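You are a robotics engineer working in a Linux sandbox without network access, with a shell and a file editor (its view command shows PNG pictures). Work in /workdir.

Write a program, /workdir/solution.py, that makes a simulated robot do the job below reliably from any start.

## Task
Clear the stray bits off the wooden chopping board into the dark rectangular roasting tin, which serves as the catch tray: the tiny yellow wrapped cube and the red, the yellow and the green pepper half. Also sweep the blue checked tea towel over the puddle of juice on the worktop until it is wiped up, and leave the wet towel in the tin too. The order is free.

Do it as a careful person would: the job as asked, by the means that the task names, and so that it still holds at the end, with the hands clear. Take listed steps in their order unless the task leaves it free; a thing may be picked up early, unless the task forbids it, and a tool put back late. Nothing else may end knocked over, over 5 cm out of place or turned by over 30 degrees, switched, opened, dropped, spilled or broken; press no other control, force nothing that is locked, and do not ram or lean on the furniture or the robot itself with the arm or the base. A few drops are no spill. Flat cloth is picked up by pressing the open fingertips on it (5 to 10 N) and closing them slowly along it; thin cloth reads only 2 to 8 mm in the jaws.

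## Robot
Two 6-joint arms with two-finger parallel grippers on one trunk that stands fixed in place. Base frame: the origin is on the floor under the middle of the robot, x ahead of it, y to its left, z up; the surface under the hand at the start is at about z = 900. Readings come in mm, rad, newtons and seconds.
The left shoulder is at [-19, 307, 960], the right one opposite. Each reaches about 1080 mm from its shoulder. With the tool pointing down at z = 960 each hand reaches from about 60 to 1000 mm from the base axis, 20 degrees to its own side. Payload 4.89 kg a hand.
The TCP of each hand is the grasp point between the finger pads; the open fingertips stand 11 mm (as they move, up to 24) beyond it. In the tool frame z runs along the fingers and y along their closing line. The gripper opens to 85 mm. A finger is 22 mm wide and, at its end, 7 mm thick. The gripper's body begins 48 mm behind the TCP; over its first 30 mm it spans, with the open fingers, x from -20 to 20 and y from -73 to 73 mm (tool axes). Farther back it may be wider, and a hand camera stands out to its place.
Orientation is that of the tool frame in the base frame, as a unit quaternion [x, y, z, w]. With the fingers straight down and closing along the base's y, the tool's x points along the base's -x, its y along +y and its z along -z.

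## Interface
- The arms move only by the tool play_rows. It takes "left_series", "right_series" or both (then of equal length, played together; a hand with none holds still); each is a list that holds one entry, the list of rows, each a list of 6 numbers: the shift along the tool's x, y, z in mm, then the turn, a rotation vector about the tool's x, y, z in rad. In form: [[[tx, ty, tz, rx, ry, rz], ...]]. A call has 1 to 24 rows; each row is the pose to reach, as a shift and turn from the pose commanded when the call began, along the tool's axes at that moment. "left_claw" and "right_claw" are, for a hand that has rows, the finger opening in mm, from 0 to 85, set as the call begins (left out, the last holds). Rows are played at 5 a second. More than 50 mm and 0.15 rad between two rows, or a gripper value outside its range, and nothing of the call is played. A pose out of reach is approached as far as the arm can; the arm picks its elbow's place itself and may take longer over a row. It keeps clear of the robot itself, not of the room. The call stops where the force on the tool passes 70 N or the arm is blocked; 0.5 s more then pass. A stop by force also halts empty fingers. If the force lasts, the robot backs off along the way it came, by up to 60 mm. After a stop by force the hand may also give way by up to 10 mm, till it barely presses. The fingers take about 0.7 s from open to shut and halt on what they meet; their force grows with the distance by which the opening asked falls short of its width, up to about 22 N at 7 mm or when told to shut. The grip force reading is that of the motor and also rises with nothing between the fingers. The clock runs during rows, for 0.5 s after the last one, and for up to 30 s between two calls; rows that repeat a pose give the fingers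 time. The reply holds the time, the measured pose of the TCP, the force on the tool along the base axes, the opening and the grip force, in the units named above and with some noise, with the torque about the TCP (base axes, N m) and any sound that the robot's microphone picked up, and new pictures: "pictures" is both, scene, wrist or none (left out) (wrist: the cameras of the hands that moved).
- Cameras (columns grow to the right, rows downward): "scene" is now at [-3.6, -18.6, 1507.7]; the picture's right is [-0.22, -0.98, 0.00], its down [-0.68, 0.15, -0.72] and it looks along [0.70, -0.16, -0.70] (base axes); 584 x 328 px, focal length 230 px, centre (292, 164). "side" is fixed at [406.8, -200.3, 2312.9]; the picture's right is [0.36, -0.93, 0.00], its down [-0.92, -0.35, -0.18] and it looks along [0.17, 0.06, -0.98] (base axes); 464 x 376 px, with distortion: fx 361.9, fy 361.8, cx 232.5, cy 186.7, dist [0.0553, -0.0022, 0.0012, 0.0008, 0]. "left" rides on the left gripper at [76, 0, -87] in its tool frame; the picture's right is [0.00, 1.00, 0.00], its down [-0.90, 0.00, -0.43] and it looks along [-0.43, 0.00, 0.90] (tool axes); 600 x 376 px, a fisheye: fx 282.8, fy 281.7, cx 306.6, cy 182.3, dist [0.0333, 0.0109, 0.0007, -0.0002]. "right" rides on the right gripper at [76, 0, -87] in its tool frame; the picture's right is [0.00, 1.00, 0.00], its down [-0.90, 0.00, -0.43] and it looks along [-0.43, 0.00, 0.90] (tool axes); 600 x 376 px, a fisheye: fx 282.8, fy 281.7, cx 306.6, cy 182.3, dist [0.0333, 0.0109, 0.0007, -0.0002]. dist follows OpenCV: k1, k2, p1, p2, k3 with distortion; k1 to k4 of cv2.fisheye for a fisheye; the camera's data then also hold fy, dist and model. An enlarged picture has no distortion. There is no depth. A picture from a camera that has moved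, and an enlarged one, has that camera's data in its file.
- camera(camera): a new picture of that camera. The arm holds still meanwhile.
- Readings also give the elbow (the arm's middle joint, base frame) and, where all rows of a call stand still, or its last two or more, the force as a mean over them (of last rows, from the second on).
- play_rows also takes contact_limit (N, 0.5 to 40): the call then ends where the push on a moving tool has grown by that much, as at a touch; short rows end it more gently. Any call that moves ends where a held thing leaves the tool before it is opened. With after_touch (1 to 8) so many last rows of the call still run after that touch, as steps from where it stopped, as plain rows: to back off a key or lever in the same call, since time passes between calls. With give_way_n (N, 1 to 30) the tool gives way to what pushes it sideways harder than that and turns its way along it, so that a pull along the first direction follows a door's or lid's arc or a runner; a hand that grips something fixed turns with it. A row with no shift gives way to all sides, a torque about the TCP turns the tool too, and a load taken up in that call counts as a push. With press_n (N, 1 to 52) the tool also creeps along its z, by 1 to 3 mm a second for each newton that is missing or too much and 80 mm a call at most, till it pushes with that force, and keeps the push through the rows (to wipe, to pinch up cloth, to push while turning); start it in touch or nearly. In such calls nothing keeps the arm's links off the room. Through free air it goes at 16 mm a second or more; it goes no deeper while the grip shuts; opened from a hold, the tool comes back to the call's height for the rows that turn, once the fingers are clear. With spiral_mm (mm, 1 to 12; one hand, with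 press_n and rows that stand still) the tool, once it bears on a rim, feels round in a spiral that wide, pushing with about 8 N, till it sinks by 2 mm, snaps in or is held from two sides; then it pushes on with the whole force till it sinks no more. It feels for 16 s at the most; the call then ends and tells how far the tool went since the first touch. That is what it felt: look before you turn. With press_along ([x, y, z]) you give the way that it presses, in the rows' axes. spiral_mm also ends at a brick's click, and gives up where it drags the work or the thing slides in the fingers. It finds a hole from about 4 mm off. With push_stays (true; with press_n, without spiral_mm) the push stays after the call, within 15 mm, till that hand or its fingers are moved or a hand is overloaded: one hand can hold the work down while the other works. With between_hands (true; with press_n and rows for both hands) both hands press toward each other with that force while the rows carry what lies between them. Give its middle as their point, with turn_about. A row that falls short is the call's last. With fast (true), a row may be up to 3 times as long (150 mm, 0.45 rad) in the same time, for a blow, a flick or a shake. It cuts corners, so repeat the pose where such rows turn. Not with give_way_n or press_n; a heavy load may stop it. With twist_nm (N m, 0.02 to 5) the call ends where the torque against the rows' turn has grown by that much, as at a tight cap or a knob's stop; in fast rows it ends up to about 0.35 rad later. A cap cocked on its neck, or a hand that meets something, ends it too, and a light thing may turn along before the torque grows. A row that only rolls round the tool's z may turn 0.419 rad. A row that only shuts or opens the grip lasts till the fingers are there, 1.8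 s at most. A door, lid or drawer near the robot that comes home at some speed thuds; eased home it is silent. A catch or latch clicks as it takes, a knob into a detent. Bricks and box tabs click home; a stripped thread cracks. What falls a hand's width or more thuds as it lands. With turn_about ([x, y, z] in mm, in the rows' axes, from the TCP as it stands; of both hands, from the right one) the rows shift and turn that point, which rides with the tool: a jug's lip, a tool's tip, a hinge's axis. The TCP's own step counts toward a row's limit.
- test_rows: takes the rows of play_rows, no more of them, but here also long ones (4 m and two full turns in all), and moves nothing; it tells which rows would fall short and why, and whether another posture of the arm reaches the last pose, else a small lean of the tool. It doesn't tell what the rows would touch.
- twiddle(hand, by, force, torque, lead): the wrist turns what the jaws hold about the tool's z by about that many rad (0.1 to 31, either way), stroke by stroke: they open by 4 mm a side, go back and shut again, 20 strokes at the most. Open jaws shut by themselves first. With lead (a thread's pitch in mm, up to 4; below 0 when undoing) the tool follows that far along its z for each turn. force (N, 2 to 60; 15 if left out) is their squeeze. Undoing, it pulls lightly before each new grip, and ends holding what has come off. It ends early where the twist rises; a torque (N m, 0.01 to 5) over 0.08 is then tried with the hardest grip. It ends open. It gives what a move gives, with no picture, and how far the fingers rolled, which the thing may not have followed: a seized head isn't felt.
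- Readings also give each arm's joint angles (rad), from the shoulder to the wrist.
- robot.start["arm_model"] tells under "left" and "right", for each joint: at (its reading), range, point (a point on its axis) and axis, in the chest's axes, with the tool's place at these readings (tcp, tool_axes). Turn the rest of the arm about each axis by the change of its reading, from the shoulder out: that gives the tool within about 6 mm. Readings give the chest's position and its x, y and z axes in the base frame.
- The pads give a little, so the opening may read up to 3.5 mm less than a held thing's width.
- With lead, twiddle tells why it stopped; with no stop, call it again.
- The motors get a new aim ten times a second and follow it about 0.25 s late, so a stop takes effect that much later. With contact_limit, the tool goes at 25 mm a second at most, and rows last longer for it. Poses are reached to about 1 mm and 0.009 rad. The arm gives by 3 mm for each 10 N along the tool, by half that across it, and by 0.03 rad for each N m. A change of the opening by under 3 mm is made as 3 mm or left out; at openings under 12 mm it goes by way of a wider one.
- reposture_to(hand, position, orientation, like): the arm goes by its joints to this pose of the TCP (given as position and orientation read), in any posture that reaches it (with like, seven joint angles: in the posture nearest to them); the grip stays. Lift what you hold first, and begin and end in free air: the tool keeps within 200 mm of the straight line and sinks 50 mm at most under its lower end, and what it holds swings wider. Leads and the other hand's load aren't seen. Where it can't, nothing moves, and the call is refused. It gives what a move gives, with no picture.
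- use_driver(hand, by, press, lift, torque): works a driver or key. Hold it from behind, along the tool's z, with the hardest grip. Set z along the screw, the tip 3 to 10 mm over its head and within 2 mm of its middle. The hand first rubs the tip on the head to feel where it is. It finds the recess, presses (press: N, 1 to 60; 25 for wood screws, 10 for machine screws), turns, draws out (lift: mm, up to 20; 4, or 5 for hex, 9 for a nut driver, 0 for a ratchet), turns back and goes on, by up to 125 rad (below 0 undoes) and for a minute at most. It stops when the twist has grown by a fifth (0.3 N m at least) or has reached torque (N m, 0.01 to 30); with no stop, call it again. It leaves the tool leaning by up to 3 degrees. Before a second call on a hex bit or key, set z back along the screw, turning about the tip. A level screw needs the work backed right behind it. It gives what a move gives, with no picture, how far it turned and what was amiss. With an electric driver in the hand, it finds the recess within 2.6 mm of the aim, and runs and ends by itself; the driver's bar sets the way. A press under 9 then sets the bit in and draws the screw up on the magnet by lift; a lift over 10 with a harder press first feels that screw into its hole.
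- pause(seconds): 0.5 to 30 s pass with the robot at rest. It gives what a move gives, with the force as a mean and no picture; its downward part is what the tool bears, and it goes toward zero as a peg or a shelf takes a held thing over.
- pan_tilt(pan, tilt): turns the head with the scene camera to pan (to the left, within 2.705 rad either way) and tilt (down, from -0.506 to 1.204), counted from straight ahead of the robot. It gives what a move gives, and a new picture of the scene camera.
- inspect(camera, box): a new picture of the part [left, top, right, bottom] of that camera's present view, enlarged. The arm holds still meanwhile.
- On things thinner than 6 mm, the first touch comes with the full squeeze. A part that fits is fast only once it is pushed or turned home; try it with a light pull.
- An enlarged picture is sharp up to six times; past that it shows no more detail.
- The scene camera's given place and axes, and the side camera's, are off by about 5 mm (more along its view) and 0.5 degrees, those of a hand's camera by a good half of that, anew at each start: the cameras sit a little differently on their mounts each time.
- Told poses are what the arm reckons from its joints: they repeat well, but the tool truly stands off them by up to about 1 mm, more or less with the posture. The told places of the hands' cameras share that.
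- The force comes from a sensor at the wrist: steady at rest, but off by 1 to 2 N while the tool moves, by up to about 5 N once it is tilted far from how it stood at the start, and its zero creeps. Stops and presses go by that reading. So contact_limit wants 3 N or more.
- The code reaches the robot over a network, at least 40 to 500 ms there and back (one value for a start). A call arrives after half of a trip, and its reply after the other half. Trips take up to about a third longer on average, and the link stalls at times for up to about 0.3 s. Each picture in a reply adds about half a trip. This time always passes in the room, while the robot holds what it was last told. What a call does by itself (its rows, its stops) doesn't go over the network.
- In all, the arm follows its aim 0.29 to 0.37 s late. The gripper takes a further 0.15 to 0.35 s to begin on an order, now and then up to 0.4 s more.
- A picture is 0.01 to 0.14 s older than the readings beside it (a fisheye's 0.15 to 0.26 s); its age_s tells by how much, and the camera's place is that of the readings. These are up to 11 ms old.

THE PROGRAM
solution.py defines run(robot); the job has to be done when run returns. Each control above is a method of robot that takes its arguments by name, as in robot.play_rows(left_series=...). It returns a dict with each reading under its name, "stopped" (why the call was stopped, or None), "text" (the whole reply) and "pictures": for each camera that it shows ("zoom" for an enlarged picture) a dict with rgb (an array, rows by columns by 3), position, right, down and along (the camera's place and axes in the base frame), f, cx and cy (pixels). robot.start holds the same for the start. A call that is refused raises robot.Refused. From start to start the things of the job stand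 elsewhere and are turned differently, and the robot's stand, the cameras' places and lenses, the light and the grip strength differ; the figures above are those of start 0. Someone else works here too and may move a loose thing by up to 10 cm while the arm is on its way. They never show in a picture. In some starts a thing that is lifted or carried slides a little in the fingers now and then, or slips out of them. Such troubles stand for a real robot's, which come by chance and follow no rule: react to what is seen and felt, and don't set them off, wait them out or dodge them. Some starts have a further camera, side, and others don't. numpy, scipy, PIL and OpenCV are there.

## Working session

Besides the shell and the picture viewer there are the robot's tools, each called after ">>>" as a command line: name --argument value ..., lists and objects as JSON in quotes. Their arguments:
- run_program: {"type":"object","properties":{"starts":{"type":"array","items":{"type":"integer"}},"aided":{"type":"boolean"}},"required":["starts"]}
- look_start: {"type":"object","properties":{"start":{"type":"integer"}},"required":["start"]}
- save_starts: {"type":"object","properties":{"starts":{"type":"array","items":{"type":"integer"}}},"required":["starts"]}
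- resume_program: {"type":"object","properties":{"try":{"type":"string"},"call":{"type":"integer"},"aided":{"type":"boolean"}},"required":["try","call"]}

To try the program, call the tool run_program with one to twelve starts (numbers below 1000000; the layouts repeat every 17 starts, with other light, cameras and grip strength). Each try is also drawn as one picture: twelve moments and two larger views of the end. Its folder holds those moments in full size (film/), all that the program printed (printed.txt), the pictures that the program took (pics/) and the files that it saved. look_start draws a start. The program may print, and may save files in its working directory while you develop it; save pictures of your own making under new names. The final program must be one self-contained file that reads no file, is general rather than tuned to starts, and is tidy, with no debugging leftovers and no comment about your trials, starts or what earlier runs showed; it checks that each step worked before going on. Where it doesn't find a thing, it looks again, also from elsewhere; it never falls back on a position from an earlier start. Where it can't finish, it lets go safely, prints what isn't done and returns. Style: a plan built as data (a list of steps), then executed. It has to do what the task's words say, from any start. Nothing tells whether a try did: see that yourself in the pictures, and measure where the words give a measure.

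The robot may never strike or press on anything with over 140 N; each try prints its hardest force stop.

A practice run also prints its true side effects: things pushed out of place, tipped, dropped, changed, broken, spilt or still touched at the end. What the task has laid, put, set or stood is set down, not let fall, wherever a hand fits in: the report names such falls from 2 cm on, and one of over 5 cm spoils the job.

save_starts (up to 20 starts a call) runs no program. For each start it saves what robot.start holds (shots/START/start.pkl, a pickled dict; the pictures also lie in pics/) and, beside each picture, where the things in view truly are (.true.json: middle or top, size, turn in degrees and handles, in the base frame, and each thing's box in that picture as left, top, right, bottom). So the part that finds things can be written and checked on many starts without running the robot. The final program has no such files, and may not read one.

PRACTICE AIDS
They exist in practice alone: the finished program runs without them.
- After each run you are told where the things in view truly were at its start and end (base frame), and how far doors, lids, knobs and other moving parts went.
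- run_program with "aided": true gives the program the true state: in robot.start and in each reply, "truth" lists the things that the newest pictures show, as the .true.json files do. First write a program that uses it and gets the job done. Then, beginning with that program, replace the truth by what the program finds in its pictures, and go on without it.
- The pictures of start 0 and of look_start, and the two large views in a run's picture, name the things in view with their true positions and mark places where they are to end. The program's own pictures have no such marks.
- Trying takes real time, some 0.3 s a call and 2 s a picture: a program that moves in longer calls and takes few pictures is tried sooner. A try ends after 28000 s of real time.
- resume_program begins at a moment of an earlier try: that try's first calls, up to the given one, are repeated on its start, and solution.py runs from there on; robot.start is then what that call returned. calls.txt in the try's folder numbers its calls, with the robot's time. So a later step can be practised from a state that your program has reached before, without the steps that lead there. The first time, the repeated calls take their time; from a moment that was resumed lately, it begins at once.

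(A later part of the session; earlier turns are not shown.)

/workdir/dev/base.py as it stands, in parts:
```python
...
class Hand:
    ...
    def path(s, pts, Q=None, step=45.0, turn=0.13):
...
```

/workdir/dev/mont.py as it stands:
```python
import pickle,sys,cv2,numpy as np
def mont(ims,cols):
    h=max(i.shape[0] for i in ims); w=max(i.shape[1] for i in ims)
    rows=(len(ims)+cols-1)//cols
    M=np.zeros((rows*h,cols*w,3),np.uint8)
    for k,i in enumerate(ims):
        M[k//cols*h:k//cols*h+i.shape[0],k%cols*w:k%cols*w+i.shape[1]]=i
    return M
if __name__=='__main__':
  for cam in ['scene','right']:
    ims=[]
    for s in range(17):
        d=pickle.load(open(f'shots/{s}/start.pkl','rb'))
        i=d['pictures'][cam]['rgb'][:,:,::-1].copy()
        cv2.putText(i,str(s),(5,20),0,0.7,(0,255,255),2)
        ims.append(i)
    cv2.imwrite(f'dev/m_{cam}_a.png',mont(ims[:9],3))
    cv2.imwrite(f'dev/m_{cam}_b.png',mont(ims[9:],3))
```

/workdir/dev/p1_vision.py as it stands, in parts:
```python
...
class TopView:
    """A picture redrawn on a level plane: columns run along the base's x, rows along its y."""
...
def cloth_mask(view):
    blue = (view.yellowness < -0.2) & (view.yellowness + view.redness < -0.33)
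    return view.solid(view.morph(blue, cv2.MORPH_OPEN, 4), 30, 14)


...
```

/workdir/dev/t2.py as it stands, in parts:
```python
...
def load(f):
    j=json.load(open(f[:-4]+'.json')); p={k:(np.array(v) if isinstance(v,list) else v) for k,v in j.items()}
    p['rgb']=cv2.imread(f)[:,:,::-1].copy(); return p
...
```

```bash
cd /workdir && cat dev/trace.py dev/stress.py dev/mkstress.py; ls runs
```

```text
# ---- dev tracing (not part of the final program)
import functools, time as _time
_LOG = open("trace.txt", "w", buffering=1)
def _fmt(x):
    if isinstance(x, Rectangle): return f"Rect({x.centre.round().tolist()}, {math.degrees(x.angle):.0f})"
    if isinstance(x, Grasp): return f"Grasp({x.centre.round(1).tolist()}, yaw {math.degrees(x.yaw):.0f}, w {x.width:.1f}, z {x.z:.1f}, cost {x.cost:.0f})"
    if isinstance(x, Bit): return f"{x.name}@{x.centre.round().tolist()} a{cv2.contourArea(x.outline.astype(np.float32)):.0f}"
    if isinstance(x, Patch): return f"Patch({x.centre.round().tolist()}, a{x.view.area(x.mask):.0f})"
    if isinstance(x, TopView): return "view"
    if isinstance(x, np.ndarray): return str(x.round(4 if abs(x).max() < 10 else 0).tolist())
    if isinstance(x, (list, tuple)): return "[" + ", ".join(map(_fmt, x)) + "]"
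    if isinstance(x, dict): return "pic" if "rgb" in x else "{" + ", ".join(f"{k}: {_fmt(v)}" for k, v in x.items()) + "}"
    if isinstance(x, float): return f"{x:.2f}"
    return str(x)
def _spy(f, name):
    @functools.wraps(f)
    def g(*a, **k):
        t0 = _time.process_time()
        r = f(*a, **k)
        print(f"   # {name} -> {_fmt(r)}", f"({_time.process_time()-t0:.1f}s)" if _time.process_time()-t0 > 1 else "", file=_LOG)
        return r
    return g
for _n in "find_tin find_board find_towel find_puddle find_bits plan_grasp calibrate juice_left".split():
    globals()[_n] = _spy(globals()[_n], _n)
for _n in "choose_pinch towel_is_in_tin pick set_down".split():
    setattr(Job, _n, _spy(getattr(Job, _n), _n))
class _Robot:
    def __init__(self, robot): self._r, self._n = robot, 0
    def __getattr__(self, name):
        f = getattr(self._r, name)
        if name in ("start", "Refused"): return f
        def g(**k):
            r = f(**k); self._n += 1
            if name == "play_rows":
                s = "right" if "right_series" in k else "left"
                x, y, _ = Rotation.from_quat(r[s + "_orientation"]).apply([0, 1, 0])
                o = {a.split("_")[-1 if "claw" in a else 0]: round(b, 1) for a, b in k.items() if "series" not in a}
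                extra = [l for l in r["text"].splitlines() if not l.startswith(("t:", "left", "right", "chest", "head", "stopped"))]
                print(self._n, "t", r["t"], r[s + "_position"], "yaw", round(math.degrees(math.atan2(-x, y))), "F", r[s + "_contact_force"], "op", r[s + "_opening"], "g", r[s + "_grasp_force"], o or "", (r["stopped"] or "").replace("the force on the tool changed by as much as was asked", "TOUCH").split("; the commanded")[0], " | ".join(extra)[:200], file=_LOG)
            else:
                print(self._n, name, k, file=_LOG)
            return r
        return g
_make_plan = make_plan
def make_plan(job):
    plan = _make_plan(job)
    for st in plan:
        st.action = (lambda a, t: lambda: (print("==", t, file=_LOG), a()))(st.action, st.title)
    return plan
_run = run
def run(robot):
    _run(_Robot(robot))

import pickle as _pk, os as _os
_cnt = [0]
_seen = Arm.seen_by_hand
def _save(self, picture):
    p = _seen(self, picture); _cnt[0] += 1
    _pk.dump({**p, "hand": (p["hand"][0], p["hand"][1].as_quat(), p["hand"][2])}, open(f"pk_{_cnt[0]:03d}.pkl", "wb"))
    print(f"   (pk {_cnt[0]})", file=_LOG)
    return p
Arm.seen_by_hand = _save

_traced_plan = make_plan
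def make_plan(job):
    key = round(float(job.robot.start["pictures"]["right"]["f"]), 1), round(float(job.robot.start["right_position"][0]))
    kind, arg = SCEN[key]
    print("scenario", kind, arg); print("scenario", kind, arg, file=_LOG)
    plan = _traced_plan(job)
    arm, fired = job.arm, set()
    move, rub = arm.move, arm.rub
    def drop():
        fired.add(job.holding); asked = arm.asked_opening
        print("   !! DROP", job.holding, file=_LOG)
        arm.set_fingers(85 if job.holding != TOWEL else 45, rows=8); arm.set_fingers(asked, rows=5)
    def hooked_move(position, rotation=None, *a, **k):
        h = job.holding
        if h and h not in fired:
            line = np.linspace(arm.position, position, 200)
            if (kind == "bit" and h != TOWEL or kind == "carry" and h == TOWEL) and job.in_tin(position) and not job.in_tin(arm.position):
                move(line[np.argmax(job.tin.depth(line[:, :2]) > arg)], None, 25); drop(); return False
            if kind == "lift" and h == TOWEL and position[2] > arm.position[2] + 100:
                move(arm.position + [0, 0, arg], None, 22); drop(); return False
        return move(position, rotation, *a, **k)
    def hooked_rub(place, force):
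        if kind == "drag" and TOWEL not in fired:
            rub(arm.position[:2] + (place - arm.position[:2]) * arg, force); drop(); return False
        return rub(place, force)
    arm.move, arm.rub = hooked_move, hooked_rub
    if kind == "nowipe":       # first round does not wipe; the towel is carried (and with arg dropped) over the tin
        sweep = job.sweep_puddle
        def hooked_sweep():
            if "s" not in fired:
                fired.add("s")
                if arg:
                    job.carry_towel(job.tin.centre, 0.0); drop(); job.holds_towel(); return False
                return True
            return sweep()
        job.sweep_puddle = hooked_sweep
    if kind == "bit":
        return [s for s in plan if not any(w in s.title for w in ("wipe", "towel", "dry"))]
    keep = ("red",) if kind != "nowipe" else ("red", "cube")
    return [s for s in plan if not (s.title.startswith("put the") and not any(w in s.title for w in keep)) and "bits lie" not in s.title and "board is clear" not in s.title]
import pickle,sys
scen=eval(sys.argv[1]); out={}
for s,v in scen.items():
    d=pickle.load(open(f'shots/{s}/start.pkl','rb')); k=(round(float(d['pictures']['right']['f']),1),round(float(d['right_position'][0])))
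    assert k not in out; out[k]=v
open('solution.py','w').write(''.join(open(f'dev/{f}.py').read() for f in ('p1_vision','p2_job','trace'))+f'\nSCEN = {out!r}\n'+open('dev/stress.py').read())
print(out)
002_start0
003_start0
004_start0
005_start1
005_start10
005_start14
005_start2
005_start3
005_start8
007_start1
007_start8
008_start8
009_start8
010_start40
010_start41
010_start42
010_start43
011_start43
012_start10
012_start11
012_start12
012_start13
012_start14
012_start2
012_start3
012_start4
012_start5
```

```bash
cd /workdir && cut -c1-220 runs/012_start13/trace.txt | sed -n '60,175p'
```

```text
27 t 50.0 [658.0, -466.5, 944.9] yaw -21 F [0.2, -0.2, 0.2] op 34.3 g 0.2 {'claw': 34.4}  
28 t 51.3 [658.0, -466.5, 944.9] yaw -21 F [0.3, 0.0, 0.6] op 28.5 g 0.0 {'claw': 28.2}  
29 t 52.9 [658.0, -466.5, 944.9] yaw -21 F [0.3, -0.4, 0.5] op 25.4 g 0.1 {'claw': 25.1}  
30 t 54.5 [658.0, -466.5, 944.9] yaw -21 F [0.3, -0.4, 0.6] op 23.0 g 3.2 {'claw': 22.0}  
31 t 55.9 [658.0, -466.5, 945.0] yaw -21 F [0.1, -0.1, 0.7] op 22.2 g 16.8 {'claw': 18.9}  
32 t 58.2 [658.0, -466.4, 1019.8] yaw -21 F [0.2, -0.6, -0.4] op 22.2 g 16.1   
   # pick -> 27.04 
33 t 61.4 [447.4, -384.9, 1020.1] yaw -3 F [0.3, -0.6, 0.3] op 22.2 g 16.0   
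34 camera {'camera': 'scene'}
   # find_tin -> Rect([411.0, -302.0], 88) 
35 t 67.8 [446.3, -384.8, 931.8] yaw -3 F [0.2, -0.1, 1.1] op 22.2 g 16.3 {'contact': 4} stopped in row 16 (right hand): TOUCH 
36 t 69.8 [446.3, -384.9, 931.8] yaw -3 F [0.3, 0.0, 0.6] op 38.6 g 0.1 {'claw': 38.2}  
37 t 72.1 [446.3, -384.8, 1020.0] yaw -3 F [0.1, -0.3, -0.2] op 38.6 g 0.1   
   # set_down -> True 
38 t 75.1 [406.6, -296.5, 1250.0] yaw 0 F [0.0, -0.5, 0.3] op 85.0 g 0.2 {'claw': 85.0}  
39 inspect {'camera': 'right', 'box': [153, 0, 461, 244]}
   (pk 11)
   # find_tin -> Rect([406.0, -297.0], 87) 
   # find_bits -> [yellow cube@[446.0, -386.0] a896] 
== put the red pepper half in the tin
40 t 79.0 [687.6, -376.7, 1249.5] yaw 0 F [-0.1, -0.5, 0.5] op 85.0 g 0.0 {'claw': 85.0}  
41 inspect {'camera': 'right', 'box': [162, 0, 449, 237]}
   (pk 12)
   # find_bits -> [red pepper half@[688.0, -377.0] a3043, yellow pepper half@[749.0, -280.0] a4173, green pepper half@[822.0, -395.0] a4874] 
   # plan_grasp -> Grasp([689.3, -380.5], yaw 21, w 64.6, z 942.1, cost 23) 
42 t 82.1 [689.9, -380.0, 1045.2] yaw 21 F [0.2, 0.0, 1.1] op 85.0 g 0.0 {'claw': 85.0}  
43 inspect {'camera': 'right', 'box': [181, 15, 443, 262]}
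   (pk 13)
   # find_bits -> [red pepper half@[689.0, -376.0] a3132] 
   # plan_grasp -> Grasp([690.0, -379.7], yaw 18, w 63.9, z 942.2, cost 23) 
44 t 83.6 [690.5, -379.2, 1030.3] yaw 18 F [0.0, -0.2, 1.0] op 85.0 g 0.0 {'claw': 85.0}  
45 t 88.7 [689.8, -380.1, 942.4] yaw 18 F [0.0, -0.4, 0.7] op 85.0 g 0.0 {'contact': 4}  
46 t 89.9 [689.7, -380.1, 942.5] yaw 18 F [-0.1, -0.5, 0.7] op 79.2 g 0.0 {'claw': 78.8}  
47 t 91.2 [689.7, -380.1, 942.5] yaw 18 F [0.1, -0.5, 0.8] op 73.3 g 0.0 {'claw': 72.6}  
48 t 92.6 [689.7, -380.1, 942.5] yaw 18 F [0.1, -0.4, 0.9] op 65.9 g 0.1 {'claw': 66.4}  
49 t 94.2 [689.7, -380.1, 942.5] yaw 18 F [0.3, -0.3, 0.8] op 63.2 g 0.1 {'claw': 63.3}  
50 t 95.8 [689.8, -380.1, 942.7] yaw 18 F [0.1, -0.5, 1.4] op 60.8 g 1.8 {'claw': 60.2}  
51 t 98.4 [689.6, -379.8, 941.7] yaw 18 F [0.1, -0.3, 0.8] op 58.9 g 5.2 {'claw': 57.1} stopped in row 1 (right hand): the held thing left the tool 
52 t 100.8 [689.6, -379.7, 1019.9] yaw 18 F [0.2, -0.1, -0.6] op 58.9 g 5.2   
   # pick -> 23.74 
53 t 104.6 [358.5, -381.7, 1018.9] yaw -3 F [-0.1, -0.4, -0.2] op 58.9 g 5.2   
54 camera {'camera': 'scene'}
   # find_tin -> Rect([411.0, -302.0], 87) 
55 t 111.0 [358.8, -380.7, 928.9] yaw -2 F [-0.3, 0.0, 0.8] op 58.9 g 5.4 {'contact': 4} stopped in row 16 (right hand): TOUCH 
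56 t 112.8 [358.9, -380.7, 928.9] yaw -2 F [-0.2, 0.0, 0.4] op 75.3 g 0.1 {'claw': 74.9}  
57 t 115.1 [358.3, -380.5, 1020.0] yaw -2 F [0.0, -0.4, 0.2] op 75.3 g 0.1   
   # set_down -> True 
58 t 118.1 [406.5, -297.4, 1250.0] yaw 0 F [-0.1, -0.6, -0.1] op 85.0 g 0.1 {'claw': 85.0}  
59 inspect {'camera': 'right', 'box': [154, 0, 462, 244]}
   (pk 14)
   # find_tin -> Rect([406.0, -297.0], 87) 
   # find_bits -> [yellow cube@[447.0, -386.0] a900, red pepper half@[358.0, -379.0] a3306] 
== wipe up the puddle
60 t 122.8 [541.0, -739.8, 1234.4] yaw 0 F [-0.6, 0.2, -0.2] op 85.0 g 0.1 {'claw': 85.0}  
61 inspect {'camera': 'right', 'box': [138, 0, 474, 226]}
   (pk 15)
   # find_towel -> Patch([683.0, -774.0], a44972) 
62 t 125.0 [570.7, -773.6, 1229.9] yaw 0 F [-1.1, 0.9, 0.1] op 85.0 g 0.0 {'claw': 85.0}  
63 inspect {'camera': 'right', 'box': [136, 0, 477, 218]}
   (pk 16)
   # find_towel -> Patch([691.0, -774.0], a48372) 
   # choose_pinch -> [[691.0, -774.0], -0.01] 
64 t 127.9 [691.0, -773.1, 1044.9] yaw -1 F [0.1, -0.3, 0.5] op 85.0 g 0.1 {'claw': 85.0}  
65 camera {'camera': 'right'}
   (pk 17)
66 t 135.2 [691.3, -774.5, 912.9] yaw -1 F [-0.3, -0.1, 2.2] op 85.0 g 0.1 {'contact': 4} stopped in row 14 (right hand): TOUCH 
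67 t 136.8 [691.3, -774.7, 912.3] yaw -1 F [-0.6, -0.1, 6.7] op 85.0 g 0.1 {'press': 7.0, 'claw': 85.0}  
68 t 138.9 [691.6, -774.1, 916.7] yaw -1 F [1.2, -0.9, 7.9] op 73.3 g 3.7 {'press': 7.0, 'claw': 72.7}  
69 t 141.1 [692.1, -774.6, 920.3] yaw -1 F [-0.1, -0.3, 7.7] op 59.7 g 2.9 {'press': 7.0, 'claw': 60.3}  
70 t 143.4 [691.5, -774.4, 922.6] yaw -1 F [1.1, -1.1, 7.0] op 48.4 g 1.6 {'press': 7.0, 'claw': 48.0}  
71 t 145.7 [691.6, -774.7, 925.1] yaw -1 F [0.7, 0.7, 7.3] op 30.0 g 2.8 {'press': 7.0, 'claw': 32.0}  
72 t 148.5 [691.4, -774.5, 925.6] yaw -1 F [1.1, -0.9, 7.1] op 16.0 g 4.5 {'press': 7.0, 'claw': 16.0}  
73 t 150.5 [691.8, -774.7, 925.8] yaw -1 F [-0.4, -0.1, 7.6] op 13.7 g 35.0 {'press': 7.0, 'claw': 0.0}  
74 t 155.2 [643.8, -774.2, 1304.6] yaw -1 F [0.0, -0.6, -0.4] op 5.1 g 35.8   
75 t 170.4 [644.4, -773.9, 969.1] yaw -1 F [0.0, 0.0, 1.6] op 5.1 g 36.0 {'contact': 4}  
76 t 173.2 [644.5, -774.4, 952.9] yaw -1 F [-0.2, -0.6, 3.5] op 5.1 g 35.9 {'contact': 4} stopped in row 10 (right hand): TOUCH 
77 t 175.3 [644.1, -774.3, 952.0] yaw -1 F [0.2, 0.2, 0.3] op 60.1 g 0.2 {'claw': 60.0}  
78 t 177.5 [644.2, -773.9, 1020.7] yaw -1 F [0.3, -0.1, 0.0] op 60.1 g 0.1   
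== lay the towel in the tin
79 t 182.1 [406.4, -298.0, 1251.1] yaw 0 F [0.5, -0.5, 0.2] op 84.6 g 0.1 {'claw': 85.0}  
80 inspect {'camera': 'right', 'box': [142, 0, 470, 252]}
   (pk 18)
   # find_tin -> Rect([406.0, -297.0], 88) 
   # find_towel -> None 
   # towel_is_in_tin -> False 
81 t 186.8 [533.3, -773.6, 1230.2] yaw 0 F [-1.1, 0.8, 0.0] op 84.6 g 0.0 {'claw': 85.0}  
82 inspect {'camera': 'right', 'box': [135, 0, 477, 217]}
   (pk 19)
   # find_towel -> Patch([636.0, -773.0], a18144) 
   # choose_pinch -> [[638.0, -768.0], 0.12] 
83 t 189.8 [637.3, -768.4, 1043.9] yaw 7 F [0.3, -0.6, 0.3] op 84.6 g 0.1 {'claw': 85.0}  
84 camera {'camera': 'right'}
   (pk 20)
85 t 196.4 [637.9, -768.5, 920.5] yaw 7 F [-0.1, -0.1, 2.7] op 85.0 g 0.7 {'contact': 4} stopped in row 11 (right hand): TOUCH 
86 t 197.9 [637.9, -768.5, 918.5] yaw 7 F [0.2, -0.7, 5.7] op 85.4 g 2.1 {'press': 7.0, 'claw': 85.0}  
87 t 200.1 [638.2, -769.2, 921.8] yaw 7 F [-0.1, -2.3, 7.9] op 71.8 g 3.5 {'press': 7.0, 'claw': 72.7}  
88 t 202.1 [638.4, -769.3, 924.7] yaw 7 F [0.0, -2.3, 8.6] op 60.1 g 3.3 {'press': 7.0, 'claw': 60.3}  
89 t 205.1 [638.0, -768.8, 926.8] yaw 7 F [0.4, -1.7, 8.8] op 48.4 g 3.0 {'press': 7.0, 'claw': 48.0}  
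90 t 207.2 [638.2, -768.3, 929.2] yaw 7 F [-1.1, -1.8, 7.8] op 32.4 g 3.9 {'press': 7.0, 'claw': 32.0}  
91 t 209.6 [638.3, -768.0, 931.8] yaw 7 F [-0.3, -0.5, 7.2] op 17.6 g 11.0 {'press': 7.0, 'claw': 16.0}  
92 t 211.5 [637.9, -769.1, 933.4] yaw 7 F [-0.6, -0.6, 8.4] op 12.1 g 33.2 {'press': 7.0, 'claw': 0.0}  
93 t 216.2 [638.8, -770.8, 1308.1] yaw 7 F [0.6, -0.7, -0.2] op 10.5 g 28.3   
94 t 231.6 [639.4, -770.6, 967.8] yaw 7 F [0.4, -0.5, 0.1] op 10.5 g 28.3 {'contact': 4}  
95 t 235.9 [638.5, -770.7, 937.9] yaw 7 F [0.2, 0.1, 2.6] op 10.5 g 28.5 {'contact': 4} stopped in row 18 (right hand): TOUCH 
96 t 238.0 [638.4, -771.1, 937.2] yaw 7 F [0.3, -0.4, 0.3] op 60.5 g 0.0 {'claw': 60.0}  
97 t 240.4 [638.8, -771.1, 1020.1] yaw 7 F [0.0, -0.4, 0.1] op 60.5 g 0.1   
== see that the worktop is dry
98 t 243.2 [450.1, -749.7, 1150.8] yaw 0 F [0.5, -0.5, 0.5] op 85.0 g 0.0 {'claw': 85.0}  
99 inspect {'camera': 'right', 'box': [198, 7, 415, 217]}
   (pk 21)
100 inspect {'camera': 'right', 'box': [204, 9, 410, 209]}
   (pk 22)
   # juice_left -> 4312.00 
101 t 245.8 [524.3, -772.1, 1229.7] yaw 0 F [-0.7, 0.3, -0.1] op 85.0 g 0.1 {'claw': 85.0}  
102 inspect {'camera': 'right', 'box': [137, 0, 477, 219]}
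   (pk 23)
```

```bash
cd /workdir && cut -c1-200 runs/012_start14/trace.txt | sed -n '95,200p'; cat dev/mm.py; cat dev/t2.py | head -30
```

```text
47 t 89.1 [598.1, -208.9, 942.6] yaw 21 F [-0.5, 0.1, 0.0] op 85.2 g 0.1 {'contact': 4}  
48 t 90.2 [598.1, -208.9, 942.5] yaw 21 F [-0.6, 0.2, 0.3] op 78.4 g 0.1 {'claw': 78.5}  
49 t 91.5 [598.1, -208.9, 942.5] yaw 21 F [-0.3, 0.2, 0.2] op 72.4 g 0.1 {'claw': 72.3}  
50 t 92.8 [598.1, -208.9, 942.5] yaw 21 F [-0.6, 0.2, 0.5] op 66.5 g 0.0 {'claw': 66.1}  
51 t 94.4 [598.1, -208.9, 942.6] yaw 21 F [-0.3, 0.4, 0.0] op 63.2 g 0.0 {'claw': 63.0}  
52 t 96.3 [598.1, -209.0, 942.8] yaw 21 F [-0.3, 0.5, 0.9] op 62.4 g 0.1 {'claw': 59.9} stopped in row 1 (right hand): the held thing left the tool 
53 t 97.3 [598.0, -208.8, 943.1] yaw 21 F [-0.1, 0.4, 1.8] op 58.0 g 5.3 {'claw': 56.8}  
54 t 99.6 [597.9, -208.8, 1020.3] yaw 21 F [-0.2, 0.5, -0.4] op 58.0 g 5.3   
   # pick -> 24.62 
55 t 103.2 [347.1, -343.1, 1021.1] yaw 2 F [-0.1, 0.7, -0.4] op 58.0 g 5.2   
56 camera {'camera': 'scene'}
   # find_tin -> Rect([401.0, -258.0], 92) 
57 t 109.7 [346.2, -342.3, 929.3] yaw 2 F [-0.3, 0.4, 1.0] op 58.0 g 5.5 {'contact': 4} stopped in row 16 (right hand): TOUCH 
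58 t 111.4 [346.2, -342.3, 929.3] yaw 2 F [-0.4, 0.3, 0.9] op 74.8 g 0.0 {'claw': 74.0}  
59 t 113.7 [345.9, -342.0, 1020.5] yaw 2 F [-0.7, 0.2, -0.1] op 74.8 g 0.0   
   # set_down -> True 
60 t 116.6 [388.7, -255.5, 1250.3] yaw 0 F [-0.4, 0.1, -0.3] op 85.2 g 0.0 {'claw': 85.0}  
61 inspect {'camera': 'right', 'box': [151, 0, 459, 244]}
   (pk 15)
   # find_tin -> Rect([388.0, -255.0], 92) 
   # find_bits -> [yellow cube@[432.0, -340.0] a911, red pepper half@[337.0, -339.0] a3187] 
== wipe up the puddle
62 t 121.1 [592.5, -660.5, 1248.4] yaw 0 F [0.1, 0.8, 0.0] op 85.2 g 0.0 {'claw': 85.0}  
63 t 122.4 [594.8, -658.4, 1246.9] yaw 0 F [-0.6, 0.1, 0.4] op 85.2 g 0.1   
64 inspect {'camera': 'right', 'box': [143, 0, 471, 237]}
   (pk 16)
   # find_towel -> Patch([685.0, -677.0], a68040) 
65 t 123.9 [600.7, -676.5, 1239.2] yaw 0 F [-0.3, 0.8, -0.2] op 85.2 g 0.0 {'claw': 85.0}  
66 inspect {'camera': 'right', 'box': [140, 0, 472, 227]}
   (pk 17)
   # find_towel -> Patch([684.0, -677.0], a67756) 
   # choose_pinch -> [[683.0, -677.0], -0.04] 
67 t 126.8 [682.7, -676.7, 1045.1] yaw -2 F [-0.1, 0.1, 0.3] op 85.2 g 0.0 {'claw': 85.0}  
68 camera {'camera': 'right'}
   (pk 18)
69 t 133.9 [683.3, -677.7, 914.7] yaw -2 F [-0.8, 0.1, 1.9] op 85.2 g 0.4 {'contact': 4} stopped in row 14 (right hand): TOUCH 
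70 t 135.4 [683.3, -677.6, 913.8] yaw -2 F [-1.1, 0.4, 6.5] op 85.7 g 0.3 {'press': 7.0, 'claw': 85.0}  
71 t 137.3 [683.3, -677.1, 918.1] yaw -2 F [1.6, -0.1, 8.0] op 73.3 g 3.2 {'press': 7.0, 'claw': 72.7}  
72 t 139.2 [683.5, -677.2, 921.9] yaw -2 F [0.7, -0.7, 7.1] op 60.0 g 2.4 {'press': 7.0, 'claw': 60.3}  
73 t 141.5 [683.4, -677.1, 924.5] yaw -2 F [-0.5, 0.7, 5.9] op 48.5 g 1.6 {'press': 7.0, 'claw': 48.0}  
74 t 143.9 [683.3, -677.3, 926.6] yaw -2 F [0.8, 0.8, 7.5] op 32.0 g 0.8 {'press': 7.0, 'claw': 32.0}  
75 t 146.6 [682.7, -677.7, 927.4] yaw -2 F [0.7, -1.4, 7.5] op 16.8 g 4.2 {'press': 7.0, 'claw': 16.0}  
76 t 148.6 [682.6, -677.9, 927.6] yaw -2 F [0.0, -2.2, 6.9] op 13.3 g 38.2 {'press': 7.0, 'claw': 0.0}  
77 t 153.3 [640.7, -679.5, 1217.9] yaw -2 F [-0.4, 0.3, -0.8] op 12.4 g 34.7   
78 t 158.8 [398.6, -273.8, 1220.9] yaw 0 F [-0.4, -0.7, -0.6] op 12.4 g 34.2   
79 t 160.3 [388.2, -254.9, 1220.5] yaw 0 F [-0.2, -0.2, -0.5] op 12.4 g 34.6   
   !! DROP towel
80 t 163.3 [388.2, -254.9, 1220.5] yaw 0 F [-0.2, -0.1, 0.1] op 45.2 g 0.0 {'claw': 45.0}  
81 t 165.6 [388.4, -254.7, 1220.4] yaw 0 F [-0.3, -0.5, 0.4] op 0.0 g 33.7 {'claw': 0.0}  
82 t 167.7 [388.4, -254.7, 1220.4] yaw 0 F [-0.3, -0.5, 0.4] op 60.4 g 0.1 {'claw': 60.0}  
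83 t 169.6 [388.2, -254.9, 1250.4] yaw 0 F [-0.6, 0.1, -0.6] op 85.2 g 0.1 {'claw': 85.0}  
84 inspect {'camera': 'right', 'box': [142, 0, 470, 251]}
   (pk 19)
   # find_towel -> Patch([385.0, -251.0], a36752) 
   # choose_pinch -> [[384.0, -251.0], 0.03] 
85 t 172.5 [384.1, -251.0, 1045.5] yaw 1 F [-1.0, 0.1, 1.2] op 85.2 g 0.2 {'claw': 85.0}  
86 camera {'camera': 'right'}
   (pk 20)
87 t 175.4 [389.0, -254.7, 1250.6] yaw 0 F [-0.7, -0.1, -0.2] op 85.2 g 0.1 {'claw': 85.0}  
88 inspect {'camera': 'right', 'box': [142, 0, 471, 253]}
   (pk 21)
   # find_towel -> Patch([386.0, -251.0], a37304) 
   # choose_pinch -> [[386.0, -251.0], 0.03] 
89 t 178.3 [385.6, -249.9, 1045.7] yaw 1 F [-0.2, -0.6, 0.3] op 85.2 g 0.2 {'claw': 85.0}  
90 camera {'camera': 'right'}
   (pk 22)
91 t 181.2 [388.7, -255.3, 1250.5] yaw 0 F [-0.7, -0.2, -0.2] op 85.2 g 0.0 {'claw': 85.0}  
92 inspect {'camera': 'right', 'box': [140, 0, 469, 251]}
   (pk 23)
   # find_towel -> Patch([385.0, -252.0], a36692) 
   # choose_pinch -> [[384.0, -253.0], 0.03] 
93 t 184.1 [384.5, -253.2, 1045.7] yaw 1 F [-0.6, -0.2, 0.2] op 85.2 g 0.0 {'claw': 85.0}  
94 camera {'camera': 'right'}
   (pk 24)
95 t 186.9 [388.3, -254.6, 1250.0] yaw 0 F [0.0, 0.2, -0.5] op 85.2 g 0.1 {'claw': 85.0}  
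96 inspect {'camera': 'right', 'box': [142, 0, 470, 253]}
   (pk 25)
   # find_towel -> Patch([386.0, -251.0], a37200) 
   # choose_pinch -> [[386.0, -251.0], 0.03] 
97 t 189.8 [386.7, -251.4, 1046.0] yaw 1 F [0.1, 0.0, 0.2] op 85.2 g 0.1 {'claw': 85.0}  
98 camera {'camera': 'right'}
   (pk 26)
99 t 192.7 [388.4, -253.6, 1250.3] yaw 0 F [-0.1, 0.4, -0.3] op 85.2 g 0.0 {'claw': 85.0}  
100 inspect {'camera': 'right', 'box': [142, 0, 470, 252]}
   (pk 27)
   # find_towel -> Patch([386.0, -251.0], a37240) 
   # choose_pinch -> [[386.0, -251.0], 0.03] 
101 t 195.7 [386.5, -251.4, 1045.4] yaw 2 F [-0.5, 0.0, 0.4] op 85.2 g 0.0 {'claw': 85.0}  
102 camera {'camera': 'right'}
   (pk 28)
103 t 198.6 [387.6, -254.2, 1250.8] yaw 0 F [-0.4, -0.5, 0.1] op 85.2 g 0.1 {'claw': 85.0}  
104 inspect {'camera': 'right', 'box': [142, 0, 470, 251]}
   (pk 29)
   # find_towel -> Patch([386.0, -251.0], a37276) 
   # choose_pinch -> [[386.0, -251.0], 0.03] 
105 t 201.5 [386.1, -250.8, 1045.0] yaw 2 F [-0.3, 0.3, 0.4] op 85.2 g 0.0 {'claw': 85.0}  
106 camera {'camera': 'right'}
   (pk 30)
== lay the towel in the tin
107 t 204.3 [387.8, -254.9, 1250.8] yaw 0 F [-0.1, -0.4, -0.1] op 85.2 g 0.0 {'claw': 85.0}  
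108 inspect {'camera': 'right', 'box': [142, 0, 470, 250]}
   (pk 31)
   # find_tin -> Rect([388.0, -255.0], 92) 
   # find_towel -> Patch([377.0, -251.0], a28180) 
   # towel_is_in_tin -> True 
== see that the worktop is dry
import sys,cv2
sys.path.insert(0,'/workdir/dev')
from mont import mont
out,cols,scale=sys.argv[1],int(sys.argv[2]),float(sys.argv[3])
ims=[]
for f in sys.argv[4:]:
    i=cv2.imread(f); i=cv2.resize(i,None,fx=scale,fy=scale,interpolation=cv2.INTER_AREA)
    cv2.putText(i,f.split('/')[-1][:-4],(4,14),0,0.45,(0,255,255),1); ims.append(i)
cv2.imwrite(out,mont(ims,cols))
import sys,json,glob; sys.path.insert(0,'/workdir/dev')
from p1_vision import *; from mont import mont
def load(f):
    j=json.load(open(f[:-4]+'.json')); p={k:(np.array(v) if isinstance(v,list) else v) for k,v in j.items()}
    p['rgb']=cv2.imread(f)[:,:,::-1].copy(); return p
if __name__=='__main__':
    ims=[]
    for s in (40,41,42,43):
        z=sorted(glob.glob(f'runs/010_start{s}/pics/*zoom.png'))
        ims+= [cv2.resize(cv2.imread(f),(320,320)) for f in (z[0],z[-1],z[5],z[-4])]
    cv2.imwrite('dev/v.png',mont(ims,4))
```

```bash
cd /workdir && cat > dev/t6.py <<'EOF'
import sys,pickle; sys.path.insert(0,'/workdir/dev')
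from p1_vision import *; from mont import mont
def pk(f):
    p=pickle.load(open(f,'rb')); h=p['hand']; p['hand']=(h[0],Rotation.from_quat(h[1]),h[2]); return p
def show(view,mask):
    im=np.clip(view.rgb,0,255).astype(np.uint8)[:,:,::-1].copy(); im[~view.valid]//=3
    c,_=cv2.findContours(mask.astype(np.uint8),cv2.RETR_LIST,cv2.CHAIN_APPROX_NONE); cv2.drawContours(im,c,-1,(0,0,255),1)
    return cv2.resize(im,(400,400))
if __name__=='__main__':
    ims=[]
    for f,c,r in (('012_start13/pk_015',(690,-774),380),('012_start13/pk_016',(690,-774),380),('012_start13/pk_017',(690,-774),160),('012_start14/pk_017',(684,-677),380),('012_start14/pk_019',(385,-251),380),('012_start14/pk_020',(385,-251),160)):
        p=pk(f'runs/{f}.pkl'); v=TopView(p,c,r,910,2.0); ims.append(show(v,cloth_mask(v)))
    cv2.imwrite('dev/v.png',mont(ims,3))
EOF
python dev/t6.py
```

```text
(no output)
```

View /workdir/dev/v.png

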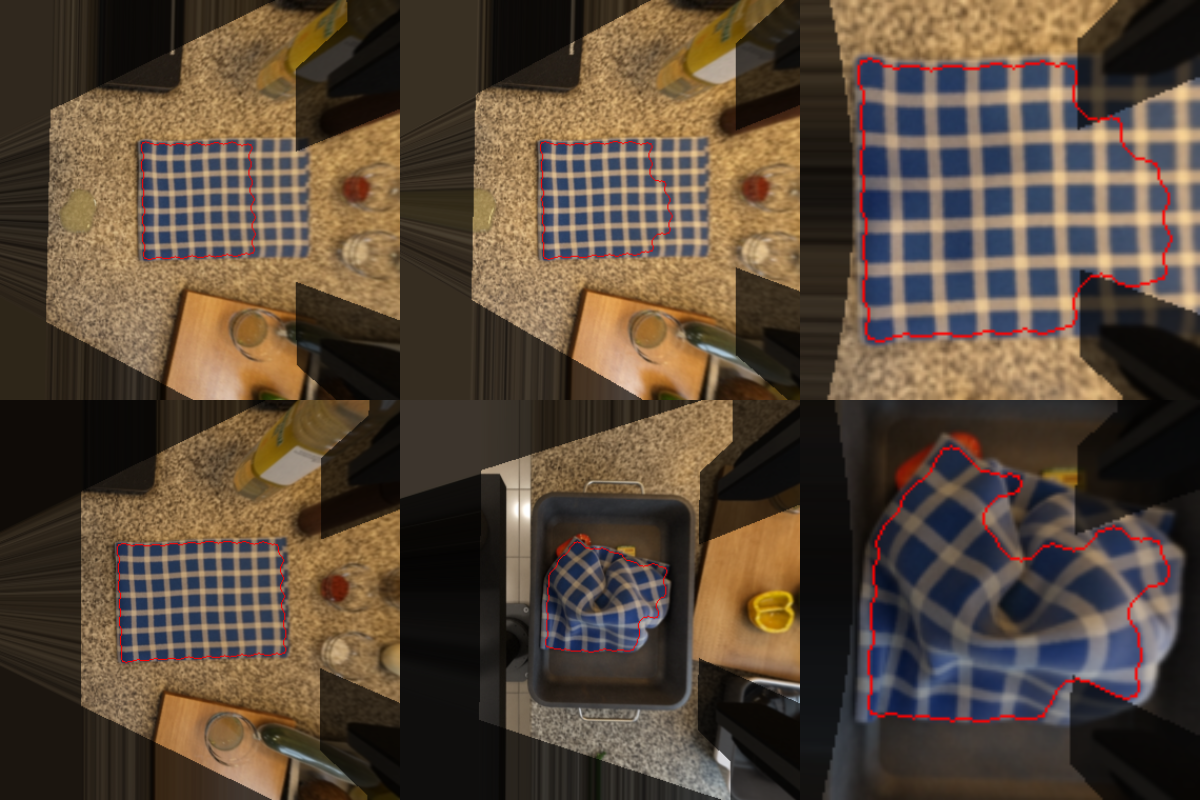

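```bash
cd /workdir && ls shots | tr '\n' ' '; ls shots/13 shots/13/pics; cat dev/summ.py; python - <<'EOF'
import json
j=json.load(open('shots/13/pics/000_right.true.json'))
print(json.dumps(j)[:1800])
EOF
ls runs/005_start1 | head -30; ls runs/010_start40 | head -50 | tr '\n' ' '
```

```text
0 1 10 11 12 13 14 15 16 17 18 19 2 20 21 22 23 24 25 26 27 28 29 3 30 31 32 33 34 35 36 4 5 6 7 8 9 shots/13:
pics
start.pkl

shots/13/pics:
000_left.json
000_left.png
000_left.true.json
000_right.json
000_right.png
000_right.true.json
000_scene.json
000_scene.png
000_scene.true.json
000_side.json
000_side.png
000_side.true.json
import pickle,json,glob,sys
import numpy as np
def truth(s):
    T={}
    for f in sorted(glob.glob(f'shots/{s}/pics/*.true.json')):
        for t in json.load(open(f))['things']:
            T[(t['name'],tuple(t['centre']))]=t
    return list(T.values())
if __name__=='__main__':
  for s in range(17):
    d=pickle.load(open(f'shots/{s}/start.pkl','rb'))
    print('==',s,d['left_position'],d['right_position'],d['left_orientation'],d['right_orientation'],d['head pan, tilt'],list(d['pictures']),d['chest position'])
    for t in sorted(truth(s),key=lambda t:t['name']):
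        if t['name']=='spring onion': continue
        print('   ',t['name'],t['centre'],t.get('size'),t.get('yaw'),t.get('tilt'),t.get('foot_top_z'),t.get('corners',''),t.get('top_z',''))
{"time_s": 0.0, "things": [{"name": "green pepper half", "centre": [817.0, -395.0, 936.0], "size": [89.0, 70.0, 36.0], "yaw": -148.0, "tilt": 0, "foot_top_z": [918.0, 954.0], "box": [302, 304, 335, 331]}, {"name": "roasting tin", "centre": [413.0, -293.0, 932.0], "size": [400.0, 270.0, 65.0], "yaw": 87.0, "tilt": 0, "foot_top_z": [900.0, 965.0], "handles": [[401.0, -490.0, 962.0], [425.0, -96.0, 962.0]], "box": [258, 42, 515, 229]}, {"name": "red pepper half", "centre": [687.0, -377.0, 934.0], "size": [66.0, 63.0, 31.0], "yaw": -96.0, "tilt": 0, "foot_top_z": [918.0, 949.0], "box": [314, 262, 347, 289]}, {"name": "yellow pepper half", "centre": [752.0, -281.0, 933.0], "size": [67.0, 73.0, 31.0], "yaw": 91.0, "tilt": 0, "foot_top_z": [918.0, 949.0], "box": [358, 281, 392, 311]}, {"name": "stock cube", "centre": [658.0, -467.0, 923.0], "size": [33.0, 24.0, 11.0], "yaw": -22.0, "tilt": 0, "foot_top_z": [918.0, 929.0], "box": [277, 251, 294, 269]}, {"name": "tea towel", "centre": [740.0, -782.0, 903.0], "corners": [[906.0, -670.0, 901.0], [579.0, -659.0, 901.0], [572.0, -887.0, 902.0], [903.0, -902.0, 901.0]], "top_z": 916.0, "own_corners": [[903.0, -902.0, 901.0], [901.0, -897.0, 903.0], [894.0, -898.0, 904.0], [890.0, -897.0, 906.0]], "lies_open": 0.26, "box": [96, 212, 214, 322]}, {"name": "spring onion", "centre": [430.0, 48.0, 904.0], "size": [227.0, 40.0, 8.0], "yaw": -90.0, "tilt": 11, "foot_top_z": [894.0, 915.0], "box": [495, 139, 571, 163]}, {"name": "spring onion", "centre": [502.0, 97.0, 904.0], "size": [230.0, 26.0, 9.0], "yaw": -90.0, "tilt": 4, "foot_top_z": [899.0, 910.0],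 "box": [504, 177, 577, 189]}, {"name": "spring onion", "centre": [475.0, 164.0, 905.0], "size": [227.0, 39.0, 10.0], "yaw": -90.0, "tilt": 0, "foot_top_z": [900.0, 910.0], "box": [531, 163
01_survey.pkl
02_head.pkl
03_puddle.pkl
04_board.pkl
05_green.pkl
06_yellow.pkl
07_red.pkl
08_stock.pkl
09_tinlow.pkl
calls.txt
film
film.png
pics
printed.txt
solution.py
truth.pkl
calls.txt film film.png pics printed.txt solution.py trace.txt 
```

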